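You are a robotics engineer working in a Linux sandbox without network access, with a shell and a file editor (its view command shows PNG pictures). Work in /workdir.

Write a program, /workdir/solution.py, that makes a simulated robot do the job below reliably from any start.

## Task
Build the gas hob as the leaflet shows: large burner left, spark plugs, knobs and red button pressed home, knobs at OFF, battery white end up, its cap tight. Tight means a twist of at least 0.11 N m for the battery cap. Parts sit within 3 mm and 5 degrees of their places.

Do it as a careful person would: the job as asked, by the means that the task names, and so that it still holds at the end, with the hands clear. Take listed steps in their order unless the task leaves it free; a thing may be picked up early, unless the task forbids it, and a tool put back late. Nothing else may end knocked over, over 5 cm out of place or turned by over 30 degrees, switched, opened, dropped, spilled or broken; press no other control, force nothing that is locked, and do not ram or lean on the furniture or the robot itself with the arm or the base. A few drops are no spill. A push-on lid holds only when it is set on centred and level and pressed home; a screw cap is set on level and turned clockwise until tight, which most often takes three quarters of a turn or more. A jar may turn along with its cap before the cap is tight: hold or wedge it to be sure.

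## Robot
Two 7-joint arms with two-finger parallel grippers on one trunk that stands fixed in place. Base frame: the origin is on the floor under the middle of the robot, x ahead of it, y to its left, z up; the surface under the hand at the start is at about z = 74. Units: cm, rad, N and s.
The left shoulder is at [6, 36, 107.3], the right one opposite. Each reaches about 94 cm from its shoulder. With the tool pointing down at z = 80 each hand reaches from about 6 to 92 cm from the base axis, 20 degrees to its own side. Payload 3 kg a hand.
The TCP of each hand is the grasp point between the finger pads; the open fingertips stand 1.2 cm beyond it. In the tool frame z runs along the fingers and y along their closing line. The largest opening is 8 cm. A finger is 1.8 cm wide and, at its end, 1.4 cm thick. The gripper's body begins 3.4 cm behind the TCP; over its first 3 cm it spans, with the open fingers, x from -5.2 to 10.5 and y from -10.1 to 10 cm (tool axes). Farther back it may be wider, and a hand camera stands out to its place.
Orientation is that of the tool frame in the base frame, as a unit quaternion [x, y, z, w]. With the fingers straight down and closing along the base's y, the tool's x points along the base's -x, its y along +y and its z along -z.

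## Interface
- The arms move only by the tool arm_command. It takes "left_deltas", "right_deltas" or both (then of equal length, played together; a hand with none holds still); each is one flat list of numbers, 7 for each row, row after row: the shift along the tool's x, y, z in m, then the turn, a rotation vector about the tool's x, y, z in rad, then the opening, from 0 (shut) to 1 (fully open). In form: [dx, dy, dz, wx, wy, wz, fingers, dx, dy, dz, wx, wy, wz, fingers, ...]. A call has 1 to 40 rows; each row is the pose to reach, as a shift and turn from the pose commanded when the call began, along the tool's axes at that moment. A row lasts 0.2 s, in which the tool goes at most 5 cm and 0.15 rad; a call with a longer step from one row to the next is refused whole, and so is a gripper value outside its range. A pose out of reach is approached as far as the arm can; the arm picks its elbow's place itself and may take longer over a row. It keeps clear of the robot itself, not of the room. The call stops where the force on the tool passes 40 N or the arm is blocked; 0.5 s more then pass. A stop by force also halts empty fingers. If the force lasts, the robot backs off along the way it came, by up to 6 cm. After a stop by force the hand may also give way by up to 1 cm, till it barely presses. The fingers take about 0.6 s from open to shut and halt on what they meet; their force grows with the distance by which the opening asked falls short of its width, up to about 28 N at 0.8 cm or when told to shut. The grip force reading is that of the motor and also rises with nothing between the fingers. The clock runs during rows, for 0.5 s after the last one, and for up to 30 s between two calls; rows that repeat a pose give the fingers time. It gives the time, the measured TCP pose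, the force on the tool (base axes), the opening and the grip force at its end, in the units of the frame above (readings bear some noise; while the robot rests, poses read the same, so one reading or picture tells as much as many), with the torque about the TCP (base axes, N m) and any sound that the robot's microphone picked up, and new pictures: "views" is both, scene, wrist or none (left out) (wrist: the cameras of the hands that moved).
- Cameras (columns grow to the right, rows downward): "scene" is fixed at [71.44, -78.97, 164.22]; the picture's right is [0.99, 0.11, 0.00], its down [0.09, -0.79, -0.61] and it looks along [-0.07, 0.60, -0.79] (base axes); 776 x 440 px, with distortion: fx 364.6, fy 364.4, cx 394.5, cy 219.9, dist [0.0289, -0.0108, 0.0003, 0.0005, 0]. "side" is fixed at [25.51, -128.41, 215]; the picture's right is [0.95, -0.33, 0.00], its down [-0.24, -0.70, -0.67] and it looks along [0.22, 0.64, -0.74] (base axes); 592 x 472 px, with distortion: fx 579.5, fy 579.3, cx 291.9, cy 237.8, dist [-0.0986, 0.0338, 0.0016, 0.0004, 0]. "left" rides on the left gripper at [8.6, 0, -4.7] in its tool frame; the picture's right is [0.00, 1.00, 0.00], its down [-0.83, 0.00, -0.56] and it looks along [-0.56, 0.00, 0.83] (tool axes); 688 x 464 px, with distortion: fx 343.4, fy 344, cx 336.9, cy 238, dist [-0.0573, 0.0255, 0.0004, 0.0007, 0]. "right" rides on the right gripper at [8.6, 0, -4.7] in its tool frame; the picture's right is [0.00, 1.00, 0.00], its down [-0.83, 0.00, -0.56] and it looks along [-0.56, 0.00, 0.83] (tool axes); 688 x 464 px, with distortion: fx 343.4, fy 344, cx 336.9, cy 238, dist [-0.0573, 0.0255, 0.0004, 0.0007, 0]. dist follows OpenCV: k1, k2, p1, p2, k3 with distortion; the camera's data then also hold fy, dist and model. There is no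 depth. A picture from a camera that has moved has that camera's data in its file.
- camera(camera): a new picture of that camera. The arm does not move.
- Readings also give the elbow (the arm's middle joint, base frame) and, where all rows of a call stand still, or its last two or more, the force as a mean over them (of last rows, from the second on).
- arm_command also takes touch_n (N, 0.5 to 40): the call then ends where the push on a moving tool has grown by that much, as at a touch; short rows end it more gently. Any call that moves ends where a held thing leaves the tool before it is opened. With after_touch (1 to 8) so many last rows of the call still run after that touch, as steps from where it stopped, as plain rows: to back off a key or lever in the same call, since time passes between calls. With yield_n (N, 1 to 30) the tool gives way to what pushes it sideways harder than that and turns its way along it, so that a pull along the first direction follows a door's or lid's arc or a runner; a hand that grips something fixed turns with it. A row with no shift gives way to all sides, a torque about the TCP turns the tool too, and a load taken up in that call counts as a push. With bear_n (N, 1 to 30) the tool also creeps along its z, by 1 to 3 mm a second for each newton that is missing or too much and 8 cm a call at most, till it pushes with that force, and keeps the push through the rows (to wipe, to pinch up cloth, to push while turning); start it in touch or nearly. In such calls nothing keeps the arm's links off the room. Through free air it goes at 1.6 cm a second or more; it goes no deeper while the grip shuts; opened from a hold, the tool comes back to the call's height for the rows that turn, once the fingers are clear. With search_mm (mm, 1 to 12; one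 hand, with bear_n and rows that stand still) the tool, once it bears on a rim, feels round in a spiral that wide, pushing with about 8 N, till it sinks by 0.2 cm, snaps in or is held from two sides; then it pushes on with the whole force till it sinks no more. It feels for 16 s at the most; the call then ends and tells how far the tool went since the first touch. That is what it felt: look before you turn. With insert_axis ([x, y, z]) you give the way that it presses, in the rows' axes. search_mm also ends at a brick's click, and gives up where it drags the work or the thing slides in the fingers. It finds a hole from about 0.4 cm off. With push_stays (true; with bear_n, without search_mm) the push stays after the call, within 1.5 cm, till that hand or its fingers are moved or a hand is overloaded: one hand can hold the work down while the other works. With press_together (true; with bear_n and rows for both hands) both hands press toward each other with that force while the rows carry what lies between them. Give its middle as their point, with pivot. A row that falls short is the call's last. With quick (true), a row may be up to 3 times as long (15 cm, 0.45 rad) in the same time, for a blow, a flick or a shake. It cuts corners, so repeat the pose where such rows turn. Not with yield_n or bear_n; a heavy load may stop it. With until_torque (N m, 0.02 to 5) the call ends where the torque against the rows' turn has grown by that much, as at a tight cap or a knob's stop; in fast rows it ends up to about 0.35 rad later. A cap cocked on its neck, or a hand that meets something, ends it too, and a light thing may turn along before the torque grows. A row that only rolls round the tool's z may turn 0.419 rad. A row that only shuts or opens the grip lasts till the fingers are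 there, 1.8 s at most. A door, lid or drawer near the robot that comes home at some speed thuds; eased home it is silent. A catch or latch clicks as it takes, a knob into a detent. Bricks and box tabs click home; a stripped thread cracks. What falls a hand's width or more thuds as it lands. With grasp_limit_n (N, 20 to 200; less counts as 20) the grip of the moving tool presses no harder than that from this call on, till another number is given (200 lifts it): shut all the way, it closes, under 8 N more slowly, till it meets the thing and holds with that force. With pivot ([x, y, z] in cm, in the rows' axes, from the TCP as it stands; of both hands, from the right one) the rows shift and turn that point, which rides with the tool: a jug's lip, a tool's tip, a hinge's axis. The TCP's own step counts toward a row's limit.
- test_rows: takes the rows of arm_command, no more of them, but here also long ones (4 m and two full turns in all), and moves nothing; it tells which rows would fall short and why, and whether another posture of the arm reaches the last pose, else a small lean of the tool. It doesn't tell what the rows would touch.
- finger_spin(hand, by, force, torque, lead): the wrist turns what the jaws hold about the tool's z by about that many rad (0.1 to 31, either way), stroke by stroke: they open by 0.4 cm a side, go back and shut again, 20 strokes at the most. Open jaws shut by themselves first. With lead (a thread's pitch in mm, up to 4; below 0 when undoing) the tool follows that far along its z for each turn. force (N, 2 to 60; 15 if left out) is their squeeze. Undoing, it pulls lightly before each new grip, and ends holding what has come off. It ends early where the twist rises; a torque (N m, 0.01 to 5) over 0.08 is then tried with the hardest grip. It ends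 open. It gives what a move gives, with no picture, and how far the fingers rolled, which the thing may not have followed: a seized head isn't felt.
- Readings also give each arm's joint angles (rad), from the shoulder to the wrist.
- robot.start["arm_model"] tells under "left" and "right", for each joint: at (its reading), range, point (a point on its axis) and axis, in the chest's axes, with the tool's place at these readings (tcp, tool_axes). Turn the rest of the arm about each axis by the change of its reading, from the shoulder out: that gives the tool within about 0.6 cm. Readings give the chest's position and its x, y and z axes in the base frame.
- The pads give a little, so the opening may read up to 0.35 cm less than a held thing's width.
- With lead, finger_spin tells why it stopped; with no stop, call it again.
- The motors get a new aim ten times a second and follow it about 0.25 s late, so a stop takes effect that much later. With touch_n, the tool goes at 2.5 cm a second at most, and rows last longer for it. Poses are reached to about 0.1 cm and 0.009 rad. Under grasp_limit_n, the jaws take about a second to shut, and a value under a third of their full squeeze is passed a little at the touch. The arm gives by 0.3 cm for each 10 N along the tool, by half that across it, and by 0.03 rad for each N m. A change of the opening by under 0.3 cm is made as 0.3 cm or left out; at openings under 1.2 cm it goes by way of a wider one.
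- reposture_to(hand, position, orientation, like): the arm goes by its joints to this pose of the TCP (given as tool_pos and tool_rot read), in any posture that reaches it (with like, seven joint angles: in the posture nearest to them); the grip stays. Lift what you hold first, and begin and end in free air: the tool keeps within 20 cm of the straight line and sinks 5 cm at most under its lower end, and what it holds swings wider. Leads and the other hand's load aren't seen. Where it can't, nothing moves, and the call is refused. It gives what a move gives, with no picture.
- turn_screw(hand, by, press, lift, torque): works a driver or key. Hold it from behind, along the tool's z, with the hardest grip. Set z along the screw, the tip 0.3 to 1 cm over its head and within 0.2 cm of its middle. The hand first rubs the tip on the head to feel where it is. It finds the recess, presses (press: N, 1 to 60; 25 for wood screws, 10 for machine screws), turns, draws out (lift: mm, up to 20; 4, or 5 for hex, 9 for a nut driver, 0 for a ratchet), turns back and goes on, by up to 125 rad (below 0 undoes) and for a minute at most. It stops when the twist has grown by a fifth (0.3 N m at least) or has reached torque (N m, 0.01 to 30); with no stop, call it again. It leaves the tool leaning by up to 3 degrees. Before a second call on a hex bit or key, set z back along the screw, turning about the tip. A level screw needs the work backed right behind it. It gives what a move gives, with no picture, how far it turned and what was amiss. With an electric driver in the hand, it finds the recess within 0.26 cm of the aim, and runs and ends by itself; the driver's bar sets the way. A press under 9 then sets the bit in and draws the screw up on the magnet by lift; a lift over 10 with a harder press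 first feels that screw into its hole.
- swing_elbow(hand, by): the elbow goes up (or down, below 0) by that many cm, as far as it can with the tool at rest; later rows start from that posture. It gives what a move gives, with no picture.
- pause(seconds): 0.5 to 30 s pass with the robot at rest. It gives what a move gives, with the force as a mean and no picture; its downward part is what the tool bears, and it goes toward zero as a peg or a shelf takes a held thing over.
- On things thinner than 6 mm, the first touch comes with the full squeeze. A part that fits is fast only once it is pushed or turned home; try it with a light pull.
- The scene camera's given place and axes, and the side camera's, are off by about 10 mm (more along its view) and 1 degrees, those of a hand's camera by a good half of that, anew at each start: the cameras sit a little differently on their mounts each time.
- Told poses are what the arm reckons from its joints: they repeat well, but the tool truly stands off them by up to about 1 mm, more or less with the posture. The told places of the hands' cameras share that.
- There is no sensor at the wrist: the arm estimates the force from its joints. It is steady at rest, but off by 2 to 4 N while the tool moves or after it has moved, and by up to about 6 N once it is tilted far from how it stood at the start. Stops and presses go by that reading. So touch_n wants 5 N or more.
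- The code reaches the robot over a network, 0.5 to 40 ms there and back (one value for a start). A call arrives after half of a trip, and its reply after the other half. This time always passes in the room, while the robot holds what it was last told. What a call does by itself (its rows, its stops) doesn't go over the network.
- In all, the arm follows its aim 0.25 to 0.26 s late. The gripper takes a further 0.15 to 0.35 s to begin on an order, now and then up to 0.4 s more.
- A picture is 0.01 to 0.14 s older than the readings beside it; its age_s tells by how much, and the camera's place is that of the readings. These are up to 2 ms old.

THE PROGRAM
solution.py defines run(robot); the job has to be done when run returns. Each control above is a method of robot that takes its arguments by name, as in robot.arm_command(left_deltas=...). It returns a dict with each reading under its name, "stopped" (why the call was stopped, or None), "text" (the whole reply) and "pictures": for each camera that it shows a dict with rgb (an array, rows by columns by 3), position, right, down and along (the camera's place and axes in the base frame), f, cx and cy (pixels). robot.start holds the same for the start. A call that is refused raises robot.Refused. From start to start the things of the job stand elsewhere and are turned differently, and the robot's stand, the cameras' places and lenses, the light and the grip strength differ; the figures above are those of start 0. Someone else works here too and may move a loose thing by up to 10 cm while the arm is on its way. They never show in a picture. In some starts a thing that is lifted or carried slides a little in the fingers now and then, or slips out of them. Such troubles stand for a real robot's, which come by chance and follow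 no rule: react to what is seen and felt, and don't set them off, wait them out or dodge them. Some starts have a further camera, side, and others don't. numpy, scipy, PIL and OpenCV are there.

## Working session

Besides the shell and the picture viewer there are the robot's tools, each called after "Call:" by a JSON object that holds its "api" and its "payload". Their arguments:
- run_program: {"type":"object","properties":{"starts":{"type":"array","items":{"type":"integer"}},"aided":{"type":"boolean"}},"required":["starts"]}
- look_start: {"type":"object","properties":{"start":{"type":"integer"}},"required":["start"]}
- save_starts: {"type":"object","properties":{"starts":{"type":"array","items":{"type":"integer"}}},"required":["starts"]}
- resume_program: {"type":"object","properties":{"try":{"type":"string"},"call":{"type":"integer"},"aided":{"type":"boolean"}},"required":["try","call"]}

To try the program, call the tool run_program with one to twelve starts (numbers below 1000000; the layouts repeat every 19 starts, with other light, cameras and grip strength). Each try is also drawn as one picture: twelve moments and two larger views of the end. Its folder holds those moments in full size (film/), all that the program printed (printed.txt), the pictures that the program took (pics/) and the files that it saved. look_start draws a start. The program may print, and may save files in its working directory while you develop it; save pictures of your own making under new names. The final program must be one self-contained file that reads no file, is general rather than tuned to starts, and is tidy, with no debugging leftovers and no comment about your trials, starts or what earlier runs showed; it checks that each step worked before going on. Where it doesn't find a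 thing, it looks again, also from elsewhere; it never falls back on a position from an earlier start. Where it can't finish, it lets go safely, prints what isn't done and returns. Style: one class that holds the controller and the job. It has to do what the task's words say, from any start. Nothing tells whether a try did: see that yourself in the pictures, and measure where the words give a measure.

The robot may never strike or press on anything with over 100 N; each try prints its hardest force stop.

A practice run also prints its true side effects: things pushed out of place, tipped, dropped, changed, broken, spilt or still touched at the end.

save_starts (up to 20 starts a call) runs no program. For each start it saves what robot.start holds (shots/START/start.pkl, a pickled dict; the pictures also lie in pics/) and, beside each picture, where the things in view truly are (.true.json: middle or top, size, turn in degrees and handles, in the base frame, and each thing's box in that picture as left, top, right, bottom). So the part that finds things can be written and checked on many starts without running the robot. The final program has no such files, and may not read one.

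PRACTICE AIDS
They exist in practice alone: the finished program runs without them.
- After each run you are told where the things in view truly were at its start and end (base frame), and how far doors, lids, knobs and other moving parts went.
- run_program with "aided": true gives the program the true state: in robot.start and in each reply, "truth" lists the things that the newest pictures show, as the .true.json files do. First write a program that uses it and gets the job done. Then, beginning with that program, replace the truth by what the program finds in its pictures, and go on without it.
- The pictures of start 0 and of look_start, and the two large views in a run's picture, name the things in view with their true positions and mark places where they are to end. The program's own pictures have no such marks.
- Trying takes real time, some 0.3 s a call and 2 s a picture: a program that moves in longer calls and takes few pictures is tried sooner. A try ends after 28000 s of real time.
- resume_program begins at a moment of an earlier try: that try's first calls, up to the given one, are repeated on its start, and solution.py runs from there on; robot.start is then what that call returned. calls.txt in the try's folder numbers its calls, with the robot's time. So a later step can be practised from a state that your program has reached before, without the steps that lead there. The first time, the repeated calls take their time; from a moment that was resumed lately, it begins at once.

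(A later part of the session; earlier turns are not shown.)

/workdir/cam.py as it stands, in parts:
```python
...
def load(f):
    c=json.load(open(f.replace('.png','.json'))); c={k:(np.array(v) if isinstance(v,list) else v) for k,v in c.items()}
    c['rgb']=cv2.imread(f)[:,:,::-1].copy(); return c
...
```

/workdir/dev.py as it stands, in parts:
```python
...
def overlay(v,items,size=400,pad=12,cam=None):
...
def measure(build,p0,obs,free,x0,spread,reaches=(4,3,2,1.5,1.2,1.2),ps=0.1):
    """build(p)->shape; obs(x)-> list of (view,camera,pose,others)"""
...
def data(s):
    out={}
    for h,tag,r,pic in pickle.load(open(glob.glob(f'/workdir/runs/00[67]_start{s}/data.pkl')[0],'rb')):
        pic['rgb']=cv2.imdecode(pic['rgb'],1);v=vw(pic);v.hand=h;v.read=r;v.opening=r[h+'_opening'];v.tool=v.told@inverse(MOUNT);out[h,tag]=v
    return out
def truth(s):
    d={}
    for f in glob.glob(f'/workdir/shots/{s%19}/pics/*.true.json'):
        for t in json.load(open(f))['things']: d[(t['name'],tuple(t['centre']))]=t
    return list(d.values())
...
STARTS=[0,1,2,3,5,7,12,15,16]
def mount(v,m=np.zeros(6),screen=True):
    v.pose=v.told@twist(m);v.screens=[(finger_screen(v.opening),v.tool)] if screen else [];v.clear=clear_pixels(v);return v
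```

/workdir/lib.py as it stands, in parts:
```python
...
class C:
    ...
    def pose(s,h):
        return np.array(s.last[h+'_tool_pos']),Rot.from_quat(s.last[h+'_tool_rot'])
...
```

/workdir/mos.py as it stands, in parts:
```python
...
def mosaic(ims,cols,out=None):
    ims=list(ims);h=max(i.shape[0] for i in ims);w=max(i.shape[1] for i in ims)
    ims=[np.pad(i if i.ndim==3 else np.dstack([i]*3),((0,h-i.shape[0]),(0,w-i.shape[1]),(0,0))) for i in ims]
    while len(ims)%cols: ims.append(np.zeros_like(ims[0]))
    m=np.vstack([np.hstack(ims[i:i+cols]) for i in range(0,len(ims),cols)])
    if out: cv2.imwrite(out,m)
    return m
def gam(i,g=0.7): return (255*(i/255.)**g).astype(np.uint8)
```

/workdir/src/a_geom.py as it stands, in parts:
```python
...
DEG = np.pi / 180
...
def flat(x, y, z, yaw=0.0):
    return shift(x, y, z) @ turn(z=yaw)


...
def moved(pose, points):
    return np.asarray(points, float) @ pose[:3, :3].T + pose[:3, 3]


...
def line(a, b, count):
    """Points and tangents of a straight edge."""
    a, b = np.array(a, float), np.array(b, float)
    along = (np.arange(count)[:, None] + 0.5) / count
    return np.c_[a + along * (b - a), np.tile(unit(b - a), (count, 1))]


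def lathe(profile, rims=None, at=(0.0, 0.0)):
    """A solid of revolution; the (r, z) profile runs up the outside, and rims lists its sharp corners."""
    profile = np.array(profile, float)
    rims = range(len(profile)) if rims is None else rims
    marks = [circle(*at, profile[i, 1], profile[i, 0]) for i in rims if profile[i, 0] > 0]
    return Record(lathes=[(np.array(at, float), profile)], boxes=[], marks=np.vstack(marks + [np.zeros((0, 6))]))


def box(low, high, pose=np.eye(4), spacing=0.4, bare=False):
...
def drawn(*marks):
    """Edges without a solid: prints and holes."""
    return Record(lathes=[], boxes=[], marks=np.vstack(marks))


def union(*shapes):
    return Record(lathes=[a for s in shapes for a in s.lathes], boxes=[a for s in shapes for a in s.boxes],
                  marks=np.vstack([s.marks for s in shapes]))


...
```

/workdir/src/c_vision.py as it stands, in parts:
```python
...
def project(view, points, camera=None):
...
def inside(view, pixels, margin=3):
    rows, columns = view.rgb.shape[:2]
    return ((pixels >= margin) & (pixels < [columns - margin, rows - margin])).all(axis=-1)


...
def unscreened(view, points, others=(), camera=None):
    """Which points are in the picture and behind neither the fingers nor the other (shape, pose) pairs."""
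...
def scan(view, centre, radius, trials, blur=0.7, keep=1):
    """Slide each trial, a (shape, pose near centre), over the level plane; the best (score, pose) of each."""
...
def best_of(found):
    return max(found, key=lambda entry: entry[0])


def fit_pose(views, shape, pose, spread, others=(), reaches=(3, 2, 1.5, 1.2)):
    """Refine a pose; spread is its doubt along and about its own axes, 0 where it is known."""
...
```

```bash
cd /workdir && cat src/c_vision.py dev.py t_cal.py
```

```text
# ---------------------------------------------------------------- pictures

def make_view(picture):
    """A picture with its lens and the camera's told pose."""
    told = np.eye(4)
    told[:3, :3] = Rotation.from_matrix(np.array([picture[k] for k in ("right", "down", "along")]).T).as_matrix()
    told[:3, 3] = picture["position"]
    rgb = cv2.GaussianBlur(np.asarray(picture["rgb"], np.float32), (0, 0), 0.7)
    lens = np.array([[picture["f"], 0, picture["cx"]], [0, picture.get("fy", picture["f"]), picture["cy"]], [0, 0, 1]])
    return Record(rgb=rgb, lens=lens, dist=np.array(picture.get("dist", np.zeros(5)), float), told=told, pose=told,
                  screens=[], slopes=None)


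def project(view, points, camera=None):
    q = moved(inverse(view.pose if camera is None else camera), points)
    depth = np.maximum(q[..., 2], 0.01)
    x, y = np.clip(q[..., 0] / depth, -3, 3), np.clip(q[..., 1] / depth, -3, 3)
    k1, k2, p1, p2, k3 = view.dist
    r2 = np.minimum(x * x + y * y, 2.5)
    radial = 1 + r2 * (k1 + r2 * (k2 + r2 * k3))
    u = x * radial + 2 * p1 * x * y + p2 * (r2 + 2 * x * x)
    v = y * radial + p1 * (r2 + 2 * y * y) + 2 * p2 * x * y
    return np.stack([u * view.lens[0, 0] + view.lens[0, 2], v * view.lens[1, 1] + view.lens[1, 2]], axis=-1)


def rays(view, pixels):
    plain = cv2.undistortPoints(np.array(pixels, float).reshape(-1, 1, 2), view.lens, view.dist).reshape(-1, 2)
    return np.c_[plain, np.ones(len(plain))] @ view.pose[:3, :3].T


def at_height(view, pixels, z):
    way = rays(view, pixels)
    return view.pose[:3, 3] + way * (z - view.pose[2, 3]) / np.minimum(way[:, 2:], -1e-3)


def inside(view, pixels, margin=3):
    rows, columns = view.rgb.shape[:2]
    return ((pixels >= margin) & (pixels < [columns - margin, rows - margin])).all(axis=-1)


def sample(image, pixels):
    pixels = np.asarray(pixels, np.float32)
    grid = pixels if pixels.ndim == 3 else pixels[:, None]
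    values = cv2.remap(image, grid, None, cv2.INTER_CUBIC, borderMode=cv2.BORDER_REPLICATE)
    return values if pixels.ndim == 3 else values[:, 0]


def unscreened(view, points, others=(), camera=None):
    """Which points are in the picture and behind neither the fingers nor the other (shape, pose) pairs."""
    camera = view.pose if camera is None else camera
    free = inside(view, project(view, points, camera))
    for shape, pose in [*view.screens, *others]:
        back = inverse(pose)
        free[free] = ~hidden(shape, moved(back, points[free]), moved(back, camera[:3, 3]), 0.15)
    return free


def expected(view, shape, pose, others=(), camera=None):
    """The model edges that the picture should show: their mask, model points, pixels and pixel normals."""
    camera = view.pose if camera is None else camera
    marks, seen = outline(shape, moved(inverse(pose), camera[:3, 3]))
    seen[seen] = unscreened(view, moved(pose, marks[seen, :3]), others, camera)
    marks = marks[seen]
    pixels = project(view, moved(pose, marks[:, :3]), camera)
    along = unit(project(view, moved(pose, marks[:, :3] + 0.01 * marks[:, 3:]), camera) - pixels)
    return seen, marks[:, :3], pixels, along[:, ::-1] * [1, -1]


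def nearest_edges(view, pixels, normals, reach):
    """Offset to the likeliest picture edge along each normal, and its contrast from 0 to 1."""
    if not len(pixels):
        return np.zeros(0), np.zeros(0)
    steps = np.arange(-np.ceil(reach) - 1.5, np.ceil(reach) + 1.6, 0.5)
    grid = pixels[:, None] + steps[:, None] * normals[:, None]
    sideways = (normals[:, ::-1] * [1, -1])[:, None]
    colours = sum(sample(view.rgb, grid + k * sideways) for k in (-1, 0, 1)) / 3
    slope = np.linalg.norm(colours[:, 2:] - colours[:, :-2], axis=2)
    slope /= colours.mean(axis=(1, 2))[:, None] + 50
    before, here, after = slope[:, :-2], slope[:, 1:-1], slope[:, 2:]
    offset = steps[2:-2] + 0.25 * (before - after) / np.minimum(before - 2 * here + after, -1e-9)
    contrast = np.where((here >= before) & (here > after), np.clip((here - 0.008) / 0.04, 0, 1), 0)
    worth = contrast * (here + 0.05) ** 0.5 * np.exp(-(np.clip(offset, -99, 99) / reach) ** 2)
    best = np.arange(len(pixels)), worth.argmax(axis=1)
    return np.clip(offset[best], -reach - 1, reach + 1), contrast[best]


def solve(scene, start, spread, reaches=(3, 2, 1.5, 1.2)):
    """Fit parameters to picture edges.

    scene(x) lists (view, camera pose, shape, pose, others); spread is each parameter's prior doubt.
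    """
    start, spread = np.array(start, float), np.array(spread, float)
    x = start.copy()
    for reach in reaches:
        found = []
        for view, camera, shape, pose, others in scene(x):
            _, points, pixels, normals = expected(view, shape, pose, others, camera)
            offset, contrast = nearest_edges(view, pixels, normals, reach)
            found.append((points, pixels + offset[:, None] * normals, normals, contrast))

        def misses(at):
            return np.concatenate([((project(view, moved(pose, points), camera) - goal) * normals).sum(axis=1)
                                   for (view, camera, _, pose, _), (points, goal, normals, _) in zip(scene(at), found)])

        contrast = np.concatenate([f[3] for f in found])
        miss = misses(x)
        slopes = np.array([(misses(x + 1e-4 * e) - miss) / 1e-4 for e in np.eye(len(x))]).T
        step = np.zeros(len(x))
        for _ in range(5):
            weight = contrast / (1 + ((miss + slopes @ step) / (0.35 * reach)) ** 2) ** 2
            step = -np.linalg.solve(slopes.T @ (weight[:, None] * slopes) + np.diag(spread ** -2.0),
                                    slopes.T @ (weight * miss) + (x - start) / spread ** 2)
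        x += step
    return x


def agreement(view, shape, pose, others=(), tolerance=1.0):
    """The share of the expected edges that the picture shows, and how many are expected."""
    _, _, pixels, normals = expected(view, shape, pose, others)
    offset, contrast = nearest_edges(view, pixels, normals, 1.2 * tolerance)
    return float((contrast * np.exp(-(offset / tolerance) ** 4)).sum() / max(len(pixels), 1)), len(pixels)


def clear_pixels(view):
    """Mask of the pixels that the fingers leave free."""
    mask = np.ones(view.rgb.shape[:2], np.float32)
    for shape, pose in view.screens:
        for into, corner in shape.boxes:
            points = moved(pose @ inverse(into), [corner[i, (0, 1, 2)] for i in np.ndindex(2, 2, 2)])
            cv2.fillConvexPoly(mask, cv2.convexHull(project(view, points).astype(np.int32)), 0)
    return cv2.erode(mask, np.ones((9, 9)), borderValue=0)


def from_above(view, centre, half, cell):
    """The picture laid on the level plane through centre (rows along x), and where that is known."""
    steps = np.arange(-int(half / cell), int(half / cell) + 1) * cell
    points = np.stack(np.broadcast_arrays(centre[0] + steps[:, None], centre[1] + steps, centre[2]), axis=-1)
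    pixels = project(view, points)
    return sample(view.rgb, pixels), sample(view.clear, pixels) > 0.9


def edge_maps(image, known, blur):
    """Edge evidence for eight directions of the normal."""
    light = cv2.blur(image.mean(axis=2), (7, 7)) + 50
    dx, dy = (cv2.Sobel(image, cv2.CV_32F, a, b, scale=1 / 8) for a, b in ((0, 1), (1, 0)))
    xx, yy, xy = ((a * b).sum(axis=2) for a, b in ((dx, dx), (dy, dy), (dx, dy)))
    angles = np.arange(8) * np.pi / 8
    slopes = [np.sqrt(np.maximum(xx * c * c + yy * s * s + 2 * xy * c * s, 0)) / light
              for c, s in zip(np.cos(angles).tolist(), np.sin(angles).tolist())]
    maps = []
    for k in range(8):
        lead = np.maximum(slopes[k] - slopes[(k + 4) % 8] - 0.004, 0)
        evidence = lead / (0.6 * cv2.dilate(lead, np.ones((5, 5))) + 0.4 * lead + 0.012)
        evidence = cv2.GaussianBlur(evidence, (0, 0), blur) - 0.5 * cv2.blur(evidence, (15, 15))
        maps.append(np.where(known, evidence, 0.05).astype(np.float32))
    return np.array(maps)


def scan(view, centre, radius, trials, blur=0.7, keep=1):
    """Slide each trial, a (shape, pose near centre), over the level plane; the best (score, pose) of each."""
    eye = view.pose[:3, 3]
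    cell = 1.1 * np.linalg.norm(eye - centre) / view.lens[0, 0]
    prints = []
    for shape, pose in trials:
        marks, seen = outline(shape, moved(inverse(pose), eye))
        marks = marks[seen][::max(1, seen.sum() // 160)]
        ends = [moved(pose, marks[:, :3] + k * marks[:, 3:]) - eye for k in (0, 0.01)]
        a, b = ((eye + e * (centre[2] - eye[2]) / e[:, 2:] - centre)[:, :2] / cell for e in ends)
        prints.append((np.rint(a).astype(int), np.rint(np.arctan2(*(b - a).T[::-1]) * 8 / np.pi + 4).astype(int) % 8))
    slide = int(radius / cell) + 1
    size = max(np.abs(spots).max() for spots, _ in prints)
    maps = edge_maps(*from_above(view, centre, (size + slide + 0.5) * cell, cell), blur)
    windows = np.lib.stride_tricks.sliding_window_view(maps, (2 * slide + 1,) * 2, axis=(1, 2))
    found = []
    for (spots, sides), (_, pose) in zip(prints, trials):
        score = sum(windows[k, i, j] for k, (i, j) in zip(sides, spots + size)) / len(sides)
        middle = (eye[2] - pose[2, 3]) / (eye[2] - centre[2])
        for _ in range(keep):
            i, j = np.unravel_index(score.argmax(), score.shape)
            found.append((float(score[i, j]), shift((i - slide) * cell * middle, (j - slide) * cell * middle) @ pose))
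            score[max(i - 8, 0):i + 9, max(j - 8, 0):j + 9] = -1
    return found


def best_of(found):
    return max(found, key=lambda entry: entry[0])


def fit_pose(views, shape, pose, spread, others=(), reaches=(3, 2, 1.5, 1.2)):
    """Refine a pose; spread is its doubt along and about its own axes, 0 where it is known."""
    free = np.nonzero(spread)[0]

    def posed(x):
        six = np.zeros(6)
        six[free] = x
        return pose @ twist(six)

    def scene(x):
        at = posed(x)
        return [(view, view.pose, shape, at, others) for view in views]

    return posed(solve(scene, np.zeros(len(free)), np.array(spread)[free], reaches))


def find_hob(view, guess, radius, yaws, heights):
    """The hob's pose as this picture alone shows it, and how well it fits."""
    found = []
    for height in heights:
        level = shift(z=height) @ guess
        found += scan(view, level[:3, 3], radius, [(HOB, level @ turn(z=yaw)) for yaw in yaws], blur=1.2)
    found.sort(key=lambda entry: -entry[0])
    poses = [fit_pose([view], HOB, pose, (1, 1, 1, 0.02, 0.02, 0.05), reaches=(6, 4, 3, 2, 1.5, 1.2))
             for _, pose in found[:3]]
    return best_of([(agreement(view, HOB, pose)[0], pose) for pose in poses])


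import pickle,glob,json,sys,os
exec(open('/workdir/src/a_geom.py').read()); exec(open('/workdir/src/c_vision.py').read())
from mos import mosaic,gam
import cam as _cam
def vw(pic,m=None):
    if isinstance(pic,str): pic=_cam.load(pic)
    v=make_view(pic); v.raw=pic['rgb']
    if m is not None: v.pose=v.told@twist(m)
    return v
def overlay(v,items,size=400,pad=12,cam=None):
    E=[expected(v,s,p,o,cam) for s,p,o in items]
    px=np.vstack([e[2] for e in E]);nn=np.vstack([e[3] for e in E])
    if not len(px): return np.zeros((size,size,3),np.uint8)
    c=(px.min(0)+px.max(0))/2;half=np.ptp(px,axis=0).max()/2+pad;k=size/(2*half)
    A=np.array([[-k,0,size/2+k*c[0]],[0,-k,size/2+k*c[1]]])
    im=gam(cv2.warpAffine(np.clip(v.rgb,0,255).astype(np.uint8)[...,::-1] if not hasattr(v,'raw') else v.raw[...,::-1],A,(size,size),flags=cv2.INTER_CUBIC),.65).copy()
    off,con=nearest_edges(v,px,nn,1.5)
    for p,o,cc in zip(px@A[:,:2].T+A[:,2],off,con):
        cv2.circle(im,(int(p[0]*16),int(p[1]*16)),14,(0,255,0) if abs(o)<.8 and cc>.3 else (0,0,255),-1,cv2.LINE_AA,4)
    return im
def measure(build,p0,obs,free,x0,spread,reaches=(4,3,2,1.5,1.2,1.2),ps=0.1):
    """build(p)->shape; obs(x)-> list of (view,camera,pose,others)"""
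    names=list(free);x=np.r_[x0,[p0[n] for n in names]].astype(float);s0=x.copy();sp=np.r_[spread,np.full(len(names),ps)];n0=len(x0)
    P=lambda x:dict(p0,**dict(zip(names,x[n0:])))
    for reach in reaches:
        sh=build(P(x));F=[]
        for v,c,pose,o in obs(x[:n0]):
            seen,pts,px,nn=expected(v,sh,pose,o,c);off,con=nearest_edges(v,px,nn,reach);F.append((seen,px+off[:,None]*nn,nn,con))
        def mis(x):
            sh=build(P(x));R=[]
            for (v,c,pose,o),(seen,g,nn,_) in zip(obs(x[:n0]),F):
                m=outline0(sh,moved(inverse(pose),c[:3,3]))
                if len(m)!=len(seen): return None
                R.append(((project(v,moved(pose,m[seen,:3]),c)-g)*nn).sum(1))
            return np.concatenate(R)
        m=mis(x);con=np.concatenate([f[3] for f in F]);J=[]
        for e in np.eye(len(x)):
            a=mis(x+1e-4*e)
            J.append((a-m)/1e-4 if a is not None else (m-mis(x-1e-4*e))/1e-4)
        J=np.array(J).T;st=np.zeros(len(x))
        for _ in range(5):
            w=con/(1+((m+J@st)/(.35*reach))**2)**2;H=J.T@(w[:,None]*J)+np.diag(sp**-2.)
            st=-np.linalg.solve(H,J.T@(w*m)+(x-s0)/sp**2)
        x+=st
    sd=np.sqrt(np.diag(np.linalg.inv(H)))
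    print('  ',' '.join(f'{n}={a:.3f}({b:.2f})' for n,a,b in zip(names,x[n0:],sd[n0:])),'| w',(w.sum()/len(w)).round(2))
    return x[:n0],P(x)
def outline0(shape,eye):
    global hidden
    h=hidden;hidden=lambda s,p,e,skip=0:np.zeros(len(p),bool)
    try: return outline(shape,eye)[0]
    finally: hidden=h
exec(open('/workdir/src/b_models.py').read())
def data(s):
    out={}
    for h,tag,r,pic in pickle.load(open(glob.glob(f'/workdir/runs/00[67]_start{s}/data.pkl')[0],'rb')):
        pic['rgb']=cv2.imdecode(pic['rgb'],1);v=vw(pic);v.hand=h;v.read=r;v.opening=r[h+'_opening'];v.tool=v.told@inverse(MOUNT);out[h,tag]=v
    return out
def truth(s):
    d={}
    for f in glob.glob(f'/workdir/shots/{s%19}/pics/*.true.json'):
        for t in json.load(open(f))['things']: d[(t['name'],tuple(t['centre']))]=t
    return list(d.values())
def truehob(s):
    t=[t for t in truth(s) if t['name']=='gas hob'][0]
    return flat(*t['centre'][:2],80.2,(t['yaw']+90)*DEG)@shift(1.56,0,0)
STARTS=[0,1,2,3,5,7,12,15,16]
def mount(v,m=np.zeros(6),screen=True):
    v.pose=v.told@twist(m);v.screens=[(finger_screen(v.opening),v.tool)] if screen else [];v.clear=clear_pixels(v);return v
from dev import *
import time
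from scipy.optimize import least_squares
out={}
for s in STARTS:
    D=data(s);t0=time.time()
    v=mount(D['right','over'],screen=False)
    sc,H=find_hob(v,flat(68,-5,80.2),20,np.arange(-20,21,2)*DEG,(-2,0,2))
    T=truehob(s);print(s,'over',round(sc,2),(H[:3,3]-T[:3,3]).round(1),round(time.time()-t0,1),end=' | ')
    H=flat(*H[:2,3],80.2,heading(H))
    for h in HANDS:
        V=[mount(D[h,f'cal{k}'],screen=False) for k in range(7)]
        F=[find_hob(v,H,5,np.arange(-3,4,1.5)*DEG,(-2,-1,0,1,2)) for v in V]
        pts=HOB.marks[::25,:3]
        def res(x): return np.concatenate([(moved(twist(x[:6])@inverse(v.told)@P,pts)-moved(inverse(v.told)@H@flat(*x[6:]),pts)).ravel() for v,(sc,P) in zip(V,F) if sc>.3])
        x=least_squares(res,np.zeros(10),loss='soft_l1',f_scale=.1).x
        for v in V: mount(v,x[:6])
        x=solve(lambda x:[(v,shift(*x[10+3*i:13+3*i])@v.told@twist(x[:6]),HOB,H@flat(*x[6:10]),()) for i,v in enumerate(V)],np.r_[x,np.zeros(21)],np.r_[1,1,1,.1,.1,.1,1,1,1,.1,np.full(21,.02)],(4,3,2,1.5,1.2))
        out[s,h]=(x[:6],H@flat(*x[6:10]))
        print('\n   ',h,np.round([f[0] for f in F],2),x[:3].round(2),(x[3:6]/DEG).round(2),((H@flat(*x[6:10]))[:3,3]-T[:3,3]).round(2),x[10:].std().round(3),end='')
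    print(' t',round(time.time()-t0,1))
pickle.dump(out,open('cal9.pkl','wb'))
```

```bash
cd /workdir; cat lib.py; cat mos.py; cat col.py
```

```text
import numpy as np, cv2, pickle
from scipy.spatial.transform import Rotation as Rot
def down(yaw=0.,pitch=0.):
    return (Rot.from_euler('z',yaw,degrees=True)*Rot.from_euler('y',-pitch,degrees=True)*Rot.from_quat([0,1,0,0]))
class C:
    def __init__(s,robot):
        s.r=robot; s.last=robot.start; s.g={'left':1.,'right':1.}
    def pose(s,h):
        return np.array(s.last[h+'_tool_pos']),Rot.from_quat(s.last[h+'_tool_rot'])
    def go(s,h,p,R=None,g=None,step=4.5,views=None,hold=0,**kw):
        p0,R0=s.pose(h)
        if R is None:R=R0
        if g is not None:s.g[h]=g
        d=R0.inv().apply(np.array(p)-p0)/100; w=(R0.inv()*R).as_rotvec()
        n=int(max(1,np.ceil(np.linalg.norm(d)*100/step),np.ceil(np.linalg.norm(w)/0.14)))
        rows=[]
        for i in range(1,n+1): rows+= list(d*i/n)+list(w*i/n)+[s.g[h]]
        rows+=rows[-7:]*hold
        a={h+'_deltas':[float(x) for x in rows]}
        if views:a['views']=views
        s.last=s.r.arm_command(**a,**kw)
        return s.last
    def look(s,h,target,dist,yaw=0,pitch=0):
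        R=down(yaw,pitch)
        al=R.apply([-0.5632,0,0.8263]); cam=np.array(target)-al*dist
        s.go(h,cam-R.apply([8.6,0,-4.7]),R)
        return s.r.camera(camera=h)
import cv2,numpy as np
def mosaic(ims,cols,out=None):
    ims=list(ims);h=max(i.shape[0] for i in ims);w=max(i.shape[1] for i in ims)
    ims=[np.pad(i if i.ndim==3 else np.dstack([i]*3),((0,h-i.shape[0]),(0,w-i.shape[1]),(0,0))) for i in ims]
    while len(ims)%cols: ims.append(np.zeros_like(ims[0]))
    m=np.vstack([np.hstack(ims[i:i+cols]) for i in range(0,len(ims),cols)])
    if out: cv2.imwrite(out,m)
    return m
def gam(i,g=0.7): return (255*(i/255.)**g).astype(np.uint8)
exec(open('/workdir/src/a_geom.py').read());exec(open('/workdir/src/b_models.py').read())
import pickle,time
exec(open('/workdir/lib.py').read())
def run(robot):
    c=C(robot);t0=time.time()
    hob=[t for t in robot.start['truth'] if t['name']=='gas hob'][0]
    H=flat(*hob['centre'][:2],80.2,(hob['yaw']+90)*DEG)@shift(1.56,0,0)
    out=[]
    def shot(h,tag,P,g=1):
        R=Rot.from_matrix(P[:3,:3])
        r=c.go(h,P[:3,3],R,g=g,hold=2,views='wrist')
        e=np.linalg.norm(np.array(r[h+'_tool_pos'])-P[:3,3])
        if e>.4 or r['stopped']:print(h,tag,'short',round(e,1),r['stopped'])
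        r.pop('truth',None);pic=r['pictures'][h];r['pictures']=None
        pic=dict(pic);pic['rgb']=cv2.imencode('.png',pic['rgb'])[1]
        out.append((h,tag,r,pic))
    def look(t,d,yaw,tilt):
        A=aim(yaw*DEG,tilt*DEG);Cm=A@MOUNT
        return shift(*(np.array(t)-Cm[:3,2]*d-Cm[:3,3]))@A
    c.go('left',[40,45,110],down())
    shot('right','over',shift(54,-5,114)@aim(0,-10*DEG))
    for h,s in (('right',-1),('left',1)):
        for k,(u,v,d,yaw,tilt,g) in enumerate(((-3,4,22,0,0,1),(-4,4,20,70,-10,.55),(-3,5,22,150,-10,.25),(-6,6,17,80,22,1),(-7,5,17,20,-30,1),(-3,5,22,-55,-10,.8),(-7,4,17,0,22,.4))):
            shot(h,f'cal{k}',look(moved(H,[u,v*s,0]),d,-s*yaw,tilt),g)
        for k,(x,y) in enumerate(((44,14),(44,44),(68,46),(66,26))):
            shot(h,f'sur{k}',shift(x,y*s,104)@aim(0,-20*DEG))
        c.go(h,[40,45*s,110],down())
    pickle.dump(out,open('data.pkl','wb'));print('wall',time.time()-t0)
```

View /workdir/start0/pics/000_scene.png

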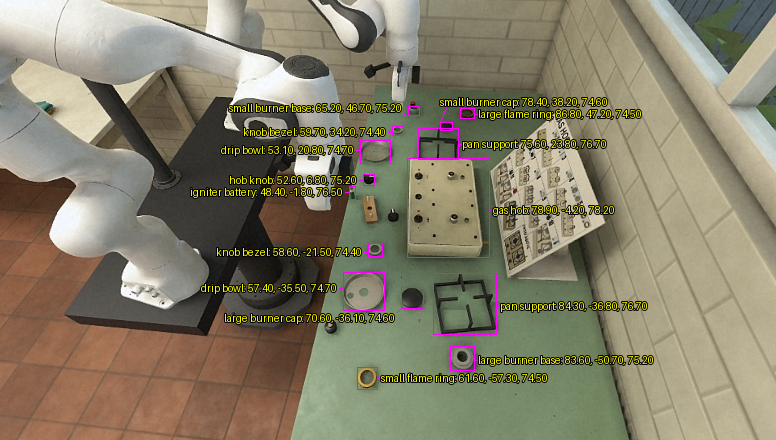

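```bash
cd /workdir && cat > t1.py <<'E'
from dev import *
D=data(2)
ims=[cv2.resize(gam(D[k].raw[::-1,::-1,::-1]),None,fx=.7,fy=.7,interpolation=cv2.INTER_AREA) for k in [('right','over'),('right','cal0'),('right','cal1'),('right','cal2'),('right','cal3'),('right','sur0'),('right','sur1'),('right','sur2'),('right','sur3')]]
mosaic(ims,3,'v/a.png')
E
python3 t1.py; python3 - <<'E'
import json,glob
for f in sorted(glob.glob('/workdir/shots/2/pics/*.true.json'))[:1]:
    for t in json.load(open(f))['things']: print(t)
E
```

```text
{'name': 'gas hob', 'centre': [64.1, 4.2, 78.2], 'size': [36.0, 23.4, 8.4], 'yaw': -83.0, 'tilt': 0, 'foot_top_z': [74.0, 82.4], 'box': [-22, 14, 334, 250]}
{'name': 'drip bowl', 'centre': [49.7, 30.9, 74.7], 'size': [10.9, 10.9, 1.4], 'yaw': 3.0, 'tilt': 0, 'foot_top_z': [74.0, 75.4], 'box': [357, -3, 475, 66]}
{'name': 'large burner base', 'centre': [61.0, -39.0, 75.2], 'size': [5.2, 5.2, 2.4], 'yaw': 172.0, 'tilt': 0, 'foot_top_z': [74.0, 76.4]}
{'name': 'large flame ring', 'centre': [74.1, 45.8, 74.5], 'size': [5.5, 5.5, 1.1], 'yaw': -144.0, 'tilt': 0, 'foot_top_z': [74.0, 75.1], 'box': [479, 196, 523, 235]}
{'name': 'large burner cap', 'centre': [49.7, -45.3, 74.6], 'size': [5.8, 5.8, 1.2], 'yaw': 151.0, 'tilt': 0, 'foot_top_z': [74.0, 75.1]}
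{'name': 'pan support', 'centre': [65.5, 32.6, 76.7], 'size': [14.0, 14.0, 5.4], 'yaw': -93.0, 'tilt': 0, 'foot_top_z': [74.0, 79.4], 'box': [351, 92, 486, 225]}
{'name': 'knob bezel', 'centre': [46.6, -11.0, 74.4], 'size': [4.0, 4.0, 0.8], 'yaw': 98.0, 'tilt': 0, 'foot_top_z': [74.0, 74.8]}
{'name': 'drip bowl', 'centre': [42.9, -26.5, 74.7], 'size': [10.9, 10.9, 1.4], 'yaw': -127.0, 'tilt': 0, 'foot_top_z': [74.0, 75.4]}
{'name': 'small burner base', 'centre': [80.3, 32.5, 75.2], 'size': [4.1, 4.1, 2.4], 'yaw': 147.0, 'tilt': 0, 'foot_top_z': [74.0, 76.4], 'box': [386, 241, 416, 271]}
{'name': 'small flame ring', 'centre': [79.1, -36.5, 74.5], 'size': [4.3, 4.3, 1.1], 'yaw': -132.0, 'tilt': 0, 'foot_top_z': [74.0, 75.1]}
{'name': 'small burner cap', 'centre': [61.6, 60.9, 74.6], 'size': [4.6, 4.6, 1.2], 'yaw': -157.0, 'tilt': 0, 'foot_top_z': [74.0, 75.1], 'box': [631, 105, 677, 145]}
{'name': 'pan support', 'centre': [65.8, -24.1, 76.7], 'size': [14.0, 14.0, 5.4], 'yaw': -92.0, 'tilt': 0, 'foot_top_z': [74.0, 79.4], 'box': [-20, 168, 33, 219]}
{'name': 'knob bezel', 'centre': [40.6, -8.3, 74.4], 'size': [4.0, 4.0, 0.8], 'yaw': 179.0, 'tilt': 0, 'foot_top_z': [74.0, 74.8]}
{'name': 'igniter battery', 'centre': [40.1, 16.7, 76.5], 'size': [1.4, 1.4, 5.0], 'yaw': -61.0, 'tilt': 0, 'foot_top_z': [74.0, 79.0]}
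{'name': 'spark plug', 'centre': [46.7, 8.3, 76.1], 'size': [0.7, 0.7, 3.3], 'yaw': -90.0, 'tilt': 0, 'foot_top_z': [74.4, 77.7]}
{'name': 'hob knob', 'centre': [41.1, 8.2, 75.2], 'size': [3.2, 3.3, 2.4], 'yaw': 113.0, 'tilt': 0, 'foot_top_z': [74.0, 76.4]}
```

View /workdir/v/a.png

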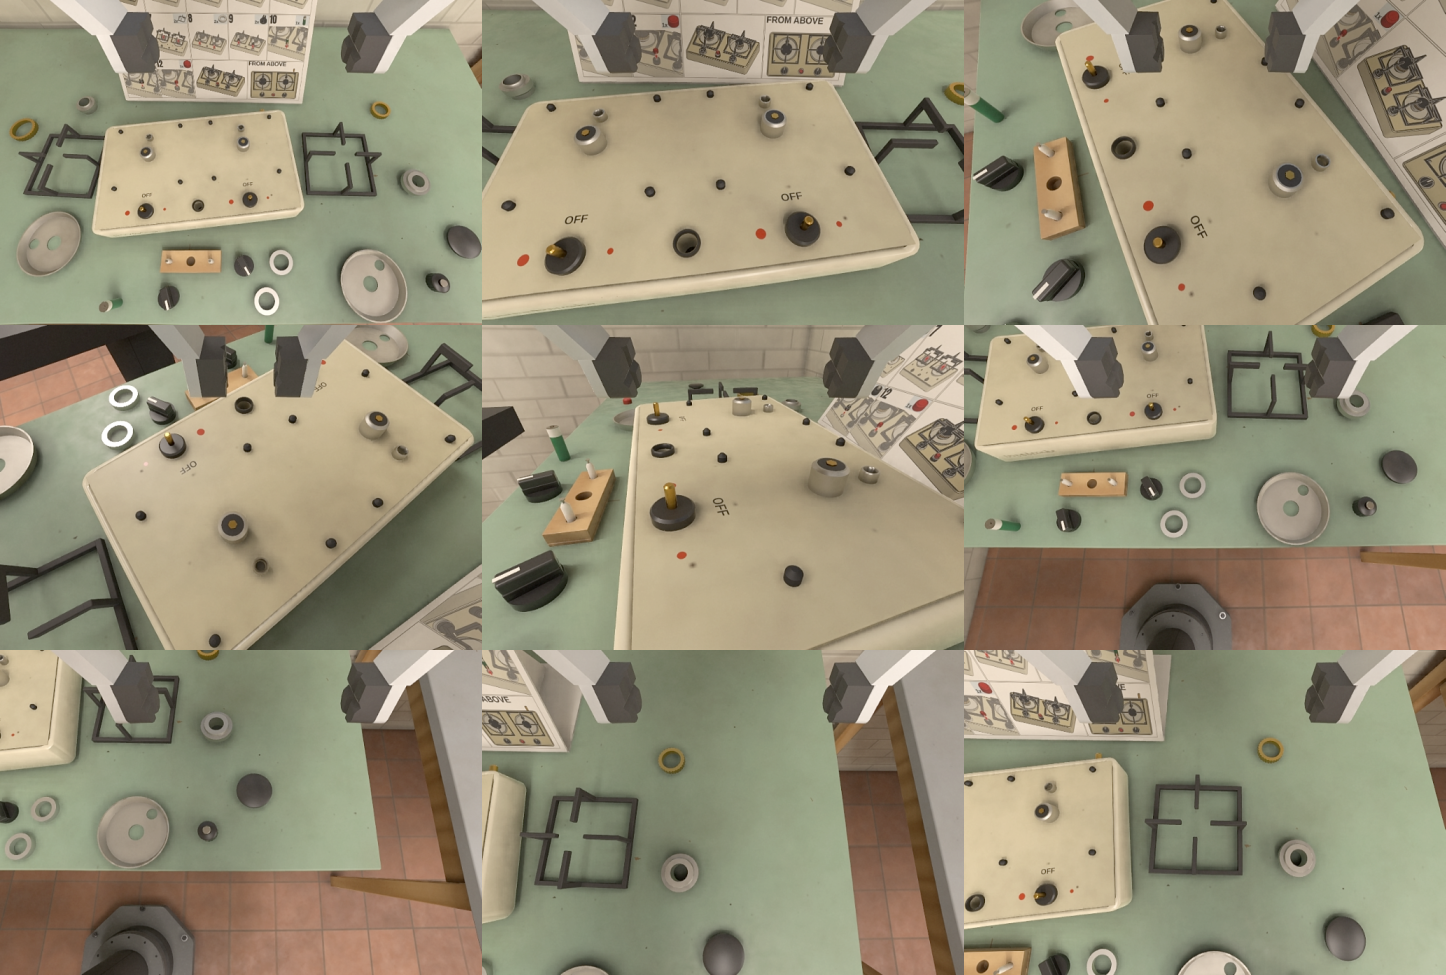

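```bash
cd /workdir && cat > t1.py <<'E'
from dev import *
cal=pickle.load(open('cal9.pkl','rb'))
ims=[]
for s in STARTS:
    D=data(s);t=[t for t in truth(s) if t['name']=='hob knob'][0]
    P=flat(*t['centre'][:2],74,(t['yaw']+90)*DEG)
    L=[]
    for (h,tag),v in D.items():
        mount(v,cal[s,h][0])
        c=moved(P,[[0,0,1.2]])
        if unscreened(v,c).all() and inside(v,project(v,c),40).all(): L.append((np.linalg.norm(v.pose[:3,3]-c[0]),v))
    L.sort(key=lambda e:e[0])
    for d,v in L[:2]:
        px=project(v,moved(P,[[0,0,1.2]]))[0];r=int(2.6*344/d)
        k=240/(2*r);A=np.array([[-k,0,120+k*px[0]],[0,-k,120+k*px[1]]])
        ims.append(gam(cv2.warpAffine(v.raw[...,::-1],A,(240,240),flags=cv2.INTER_CUBIC),.5))
mosaic(ims,6,'v/a.png')
E
python3 t1.py; cat m_more.py | head -60
```

```text
from m_parts import *
R5=lambda n:vw(f'runs/005_start4/pics/{n}_right.png',M['right'])
R3=lambda n,h='right':vw(f'runs/003_start4/pics/{n:03d}_{h}.png',M[h])
R4=lambda n,h='right':vw(f'runs/004_start4/pics/{n:03d}_{h}.png',M[h])
def bowl(p):
    g=Record(**p);return union(lathe([(g.ri,0),(g.r0,0),(g.r1,g.h),(g.r2,g.h),(g.r3,g.t),(g.ri,g.t)],(1,2,3,4,5)),drawn(circle(g.u,0,g.t,g.rh)))
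def sup(p):
    g=Record(**p);S=[]
    for k in range(4):
        T=turn(z=k*np.pi/2);S+=[box((g.i,-g.o,0),(g.o,g.o,g.h),T),box((g.ui,-g.w,g.h),(g.o,g.w,g.z),T),box((g.e,-g.w,g.z),(g.o,g.w,g.top),T)]
    return union(*S)
def knob(p):
    g=Record(**p);return union(lathe([(0,0),(g.r,0),(g.r,g.h),(g.r2,g.h2),(0,g.h2)]),box((-g.l,-g.w,g.h2),(g.l,g.w,g.top),spacing=.2),drawn(line((g.a,g.m,g.top),(g.b,g.m,g.top),6),line((g.a,-g.m,g.top),(g.b,-g.m,g.top),6),line((g.a,g.m,g.top),(g.a,-g.m,g.top),2),line((g.b,g.m,g.top),(g.b,-g.m,g.top),2)))
def block(p):
    g=Record(**p);return union(box((-g.w,-g.l,0),(g.w,g.l,g.h)),drawn(circle(0,0,g.h,g.r),circle(0,g.v,g.h,g.r2),circle(0,-g.v,g.h,g.r2)))
ims=[]
for b,p,V,s in ((bowl,dict(ri=1.27,r0=4.8,r1=5.45,h=1.4,r2=5.25,r3=4.65,t=.15,u=3.7,rh=.85),[R5(236),R5(239),R5(242),R3(44)],(47.8,-44.6,89)),
  (sup,dict(i=6.3,o=7.,h=.7,ui=6.3,w=.3,z=4.6,top=5.4,e=2.),[R5(246),R5(249),R5(252),R3(56)],(66.4,-40.9,171)),
  (knob,dict(r=1.6,h=.6,r2=1.45,h2=.8,l=1.6,w=.45,top=2.4,a=.2,b=1.5,m=.15),[R3(59,'left'),R4(19),R4(47,'left'),R4(7)],(40.9,6.5,84)),
  (block,dict(w=1.5,l=5.,h=1.6,r=.75,v=3.6,r2=.42),[R3(34),R4(17),R4(19),R4(21)],(41.0,-10.4,2))):
    obs=lambda x:[(v,shift(*x[3+3*i:6+3*i])@v.pose,flat(s[0]+x[0],s[1]+x[1],74,s[2]*DEG+x[2]),()) for i,v in enumerate(V)]
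    sp=[.2,.2,.1]+[.03]*12;sh=b(p)
    x=solve(lambda x:[(v,c,sh,H,o) for v,c,H,o in obs(x)],np.zeros(15),sp,(8,5,3,2))
    x,p=measure(b,p,obs,list(p),x,sp,(6,4,3,2,1.5,1.2,1.2),.3);print('    ',x[:3].round(3))
    ims+=[overlay(v,[(b(p),H,())],330,cam=c) for v,c,H,_ in obs(x)]
for v,w in ((R4(19),8),(R4(47,'left'),8),(R4(85,'left'),0)):
    T=v.told@inverse(MOUNT)
    for s in ((1,-1) if v is not None and w and len(ims)<17 else (1,)):
        ims.append(overlay(v,[(box((-.875,min(s*w/2,s*(w/2+.95)),-.62),(.875,max(s*w/2,s*(w/2+.95)),1.2),spacing=.2),T,())],330,pad=25))
mosaic(ims,4,'v/a.png')
```

View /workdir/v/a.png

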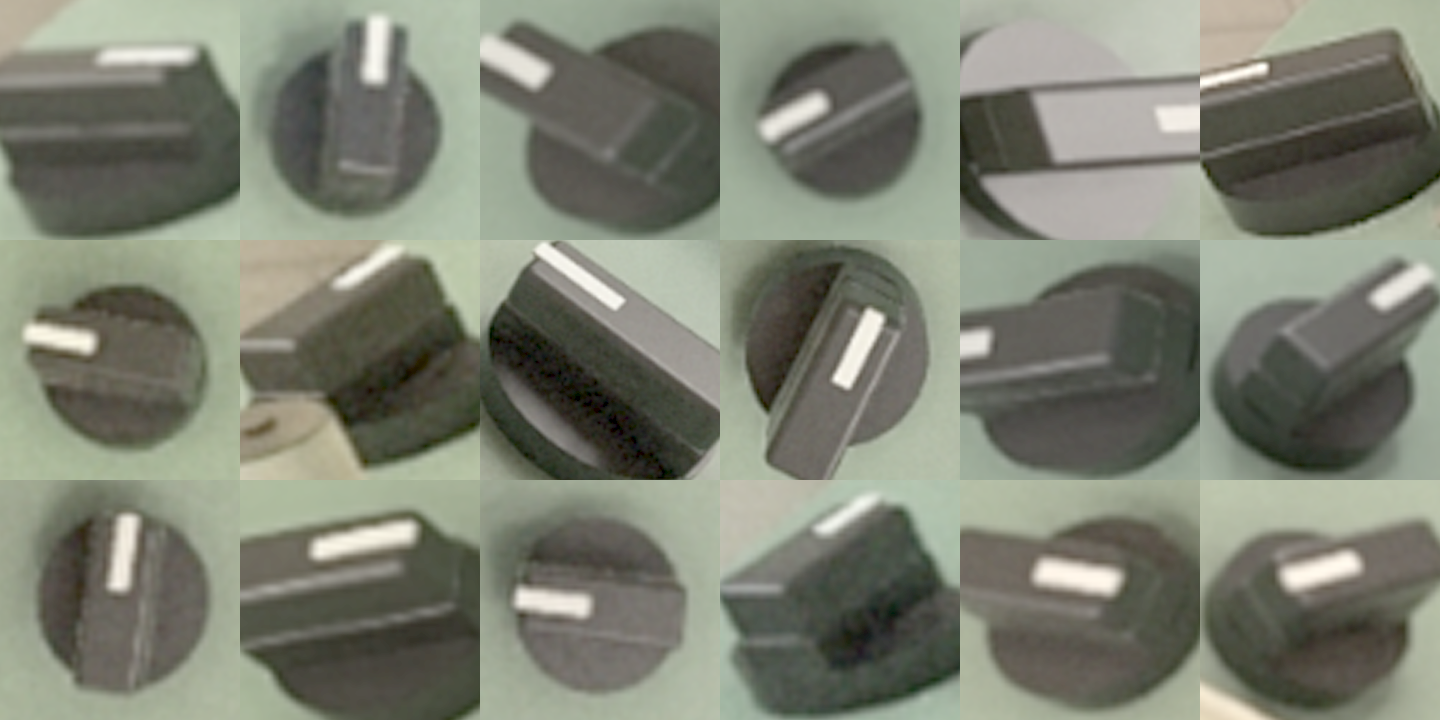

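```bash
cd /workdir && cat > m_knob.py <<'E'
from dev import *
cal=pickle.load(open('cal9.pkl','rb'))
O=[]
for s in STARTS:
    D=data(s);t=[t for t in truth(s) if t['name']=='hob knob'][0]
    P=flat(*t['centre'][:2],74,(t['yaw']+90)*DEG)
    L=[]
    for (h,tag),v in D.items():
        mount(v,cal[s,h][0])
        c=moved(P,[[0,0,1.2]])
        if unscreened(v,c).all() and inside(v,project(v,c),50).all(): L.append((np.linalg.norm(v.pose[:3,3]-c[0]),v))
    L.sort(key=lambda e:e[0])
    O+=[(v,P) for d,v in L[:2]]
def knob(p):
    g=Record(**p);return union(lathe([(0,0),(g.r,0),(g.r,g.h),(0,g.h)]),box((-g.l,-g.w,g.h),(g.l,g.w,g.mid),spacing=.25),box((-g.l2,-g.w2,g.mid),(g.l2,g.w2,g.top),spacing=.25),drawn(line((g.a,g.m,g.top+.03),(g.b,g.m,g.top+.03),8),line((g.a,-g.m,g.top+.03),(g.b,-g.m,g.top+.03),8),line((g.a,g.m,g.top+.03),(g.a,-g.m,g.top+.03),3),line((g.b,g.m,g.top+.03),(g.b,-g.m,g.top+.03),3)))
p=dict(r=1.65,h=.65,l=1.6,w=.55,mid=1.55,l2=1.5,w2=.48,top=2.4,a=.3,b=1.55,m=.16)
sh=knob(p)
O=[(v,fit_pose([v],sh,best_of(scan(v,P[:3,3],.8,[(sh,P)]))[1],(.3,.3,.05,0,0,.02),reaches=(6,4,3,2))) for v,P in O]
n=len(O)
obs=lambda x:[(v,v.pose,P@flat(*x[4*i:4*i+4]),()) for i,(v,P) in enumerate(O)]
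x,p=measure(knob,p,obs,list(p),np.zeros(4*n),[.2,.2,.05,.03]*n,(4,3,2,1.5,1.2,1.2),.3)
mosaic([overlay(v,[(knob(p),H,())],240,cam=c) for v,c,H,_ in obs(x)],6,'v/a.png')
E
time python3 m_knob.py
```

```text
   r=1.735(0.00) h=0.785(0.01) l=1.632(0.01) w=0.638(0.01) mid=1.375(0.01) l2=1.647(0.01) w2=0.479(0.01) top=2.381(0.01) a=0.268(0.02) b=1.709(0.02) m=0.190(0.01) | w 0.46
real	0m7.842s
user	0m8.361s
sys	0m0.316s
```

View /workdir/v/a.png

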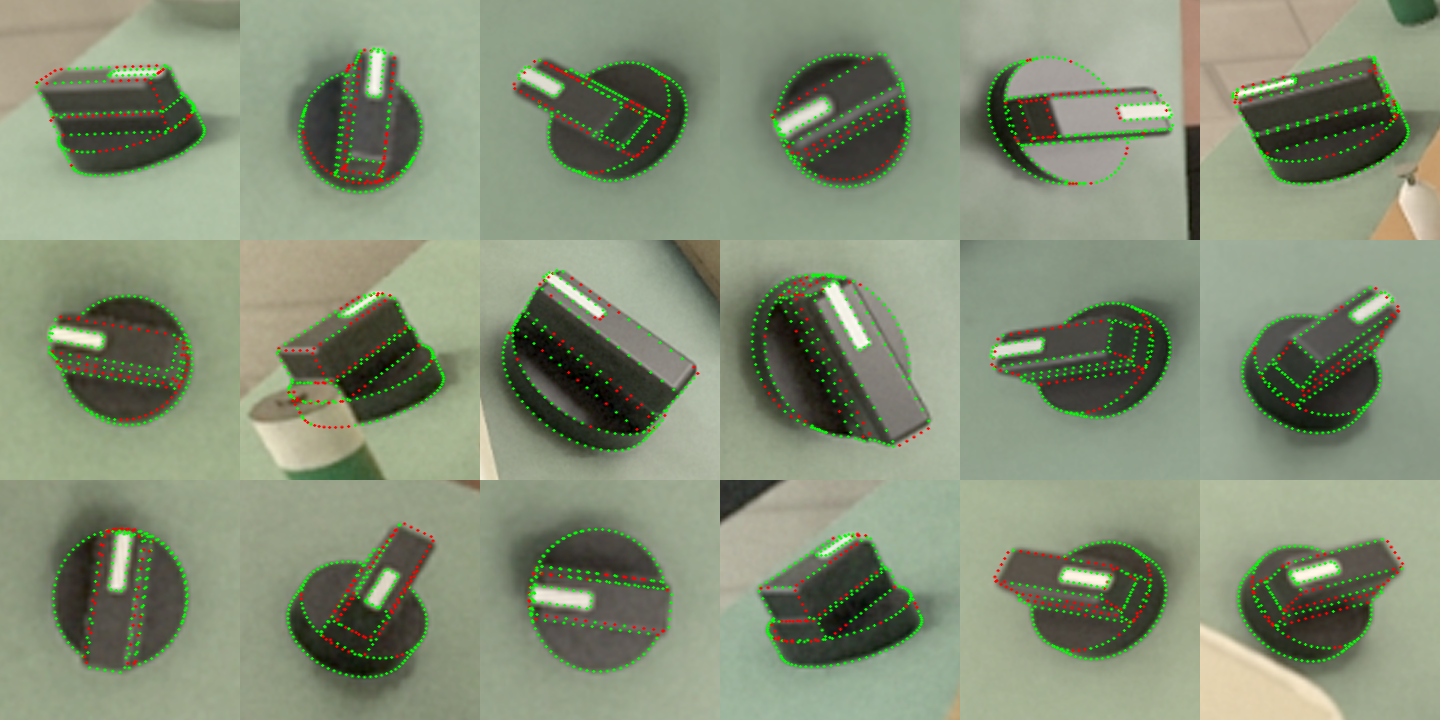

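```bash
cd /workdir && sed -i 's/^x,p=measure.*/p=dict(r=1.72,h=.78,l=1.58,w=.6,mid=1.42,l2=1.52,w2=.48,top=2.4,a=.25,b=1.55,m=.18)\nx,p=measure(knob,p,obs,["r","h","l","w","mid","w2","a"],np.zeros(4*n),[.2,.2,.05,.03]*n,(4,3,2,1.5),.3)\nx,p=measure(knob,p,obs,list(p),x,[.2,.2,.05,.03]*n,(1.5,1.2,1.2,1.,1.),.3)/' m_knob.py && python3 m_knob.py
```

```text
   r=1.734(0.00) h=0.788(0.01) l=1.628(0.01) w=0.642(0.01) mid=1.318(0.01) w2=0.505(0.01) a=0.271(0.01) | w 0.49
   r=1.734(0.00) h=0.787(0.01) l=1.622(0.01) w=0.640(0.01) mid=1.283(0.01) l2=1.526(0.01) w2=0.481(0.01) top=2.377(0.01) a=0.269(0.02) b=1.708(0.02) m=0.192(0.01) | w 0.42
```

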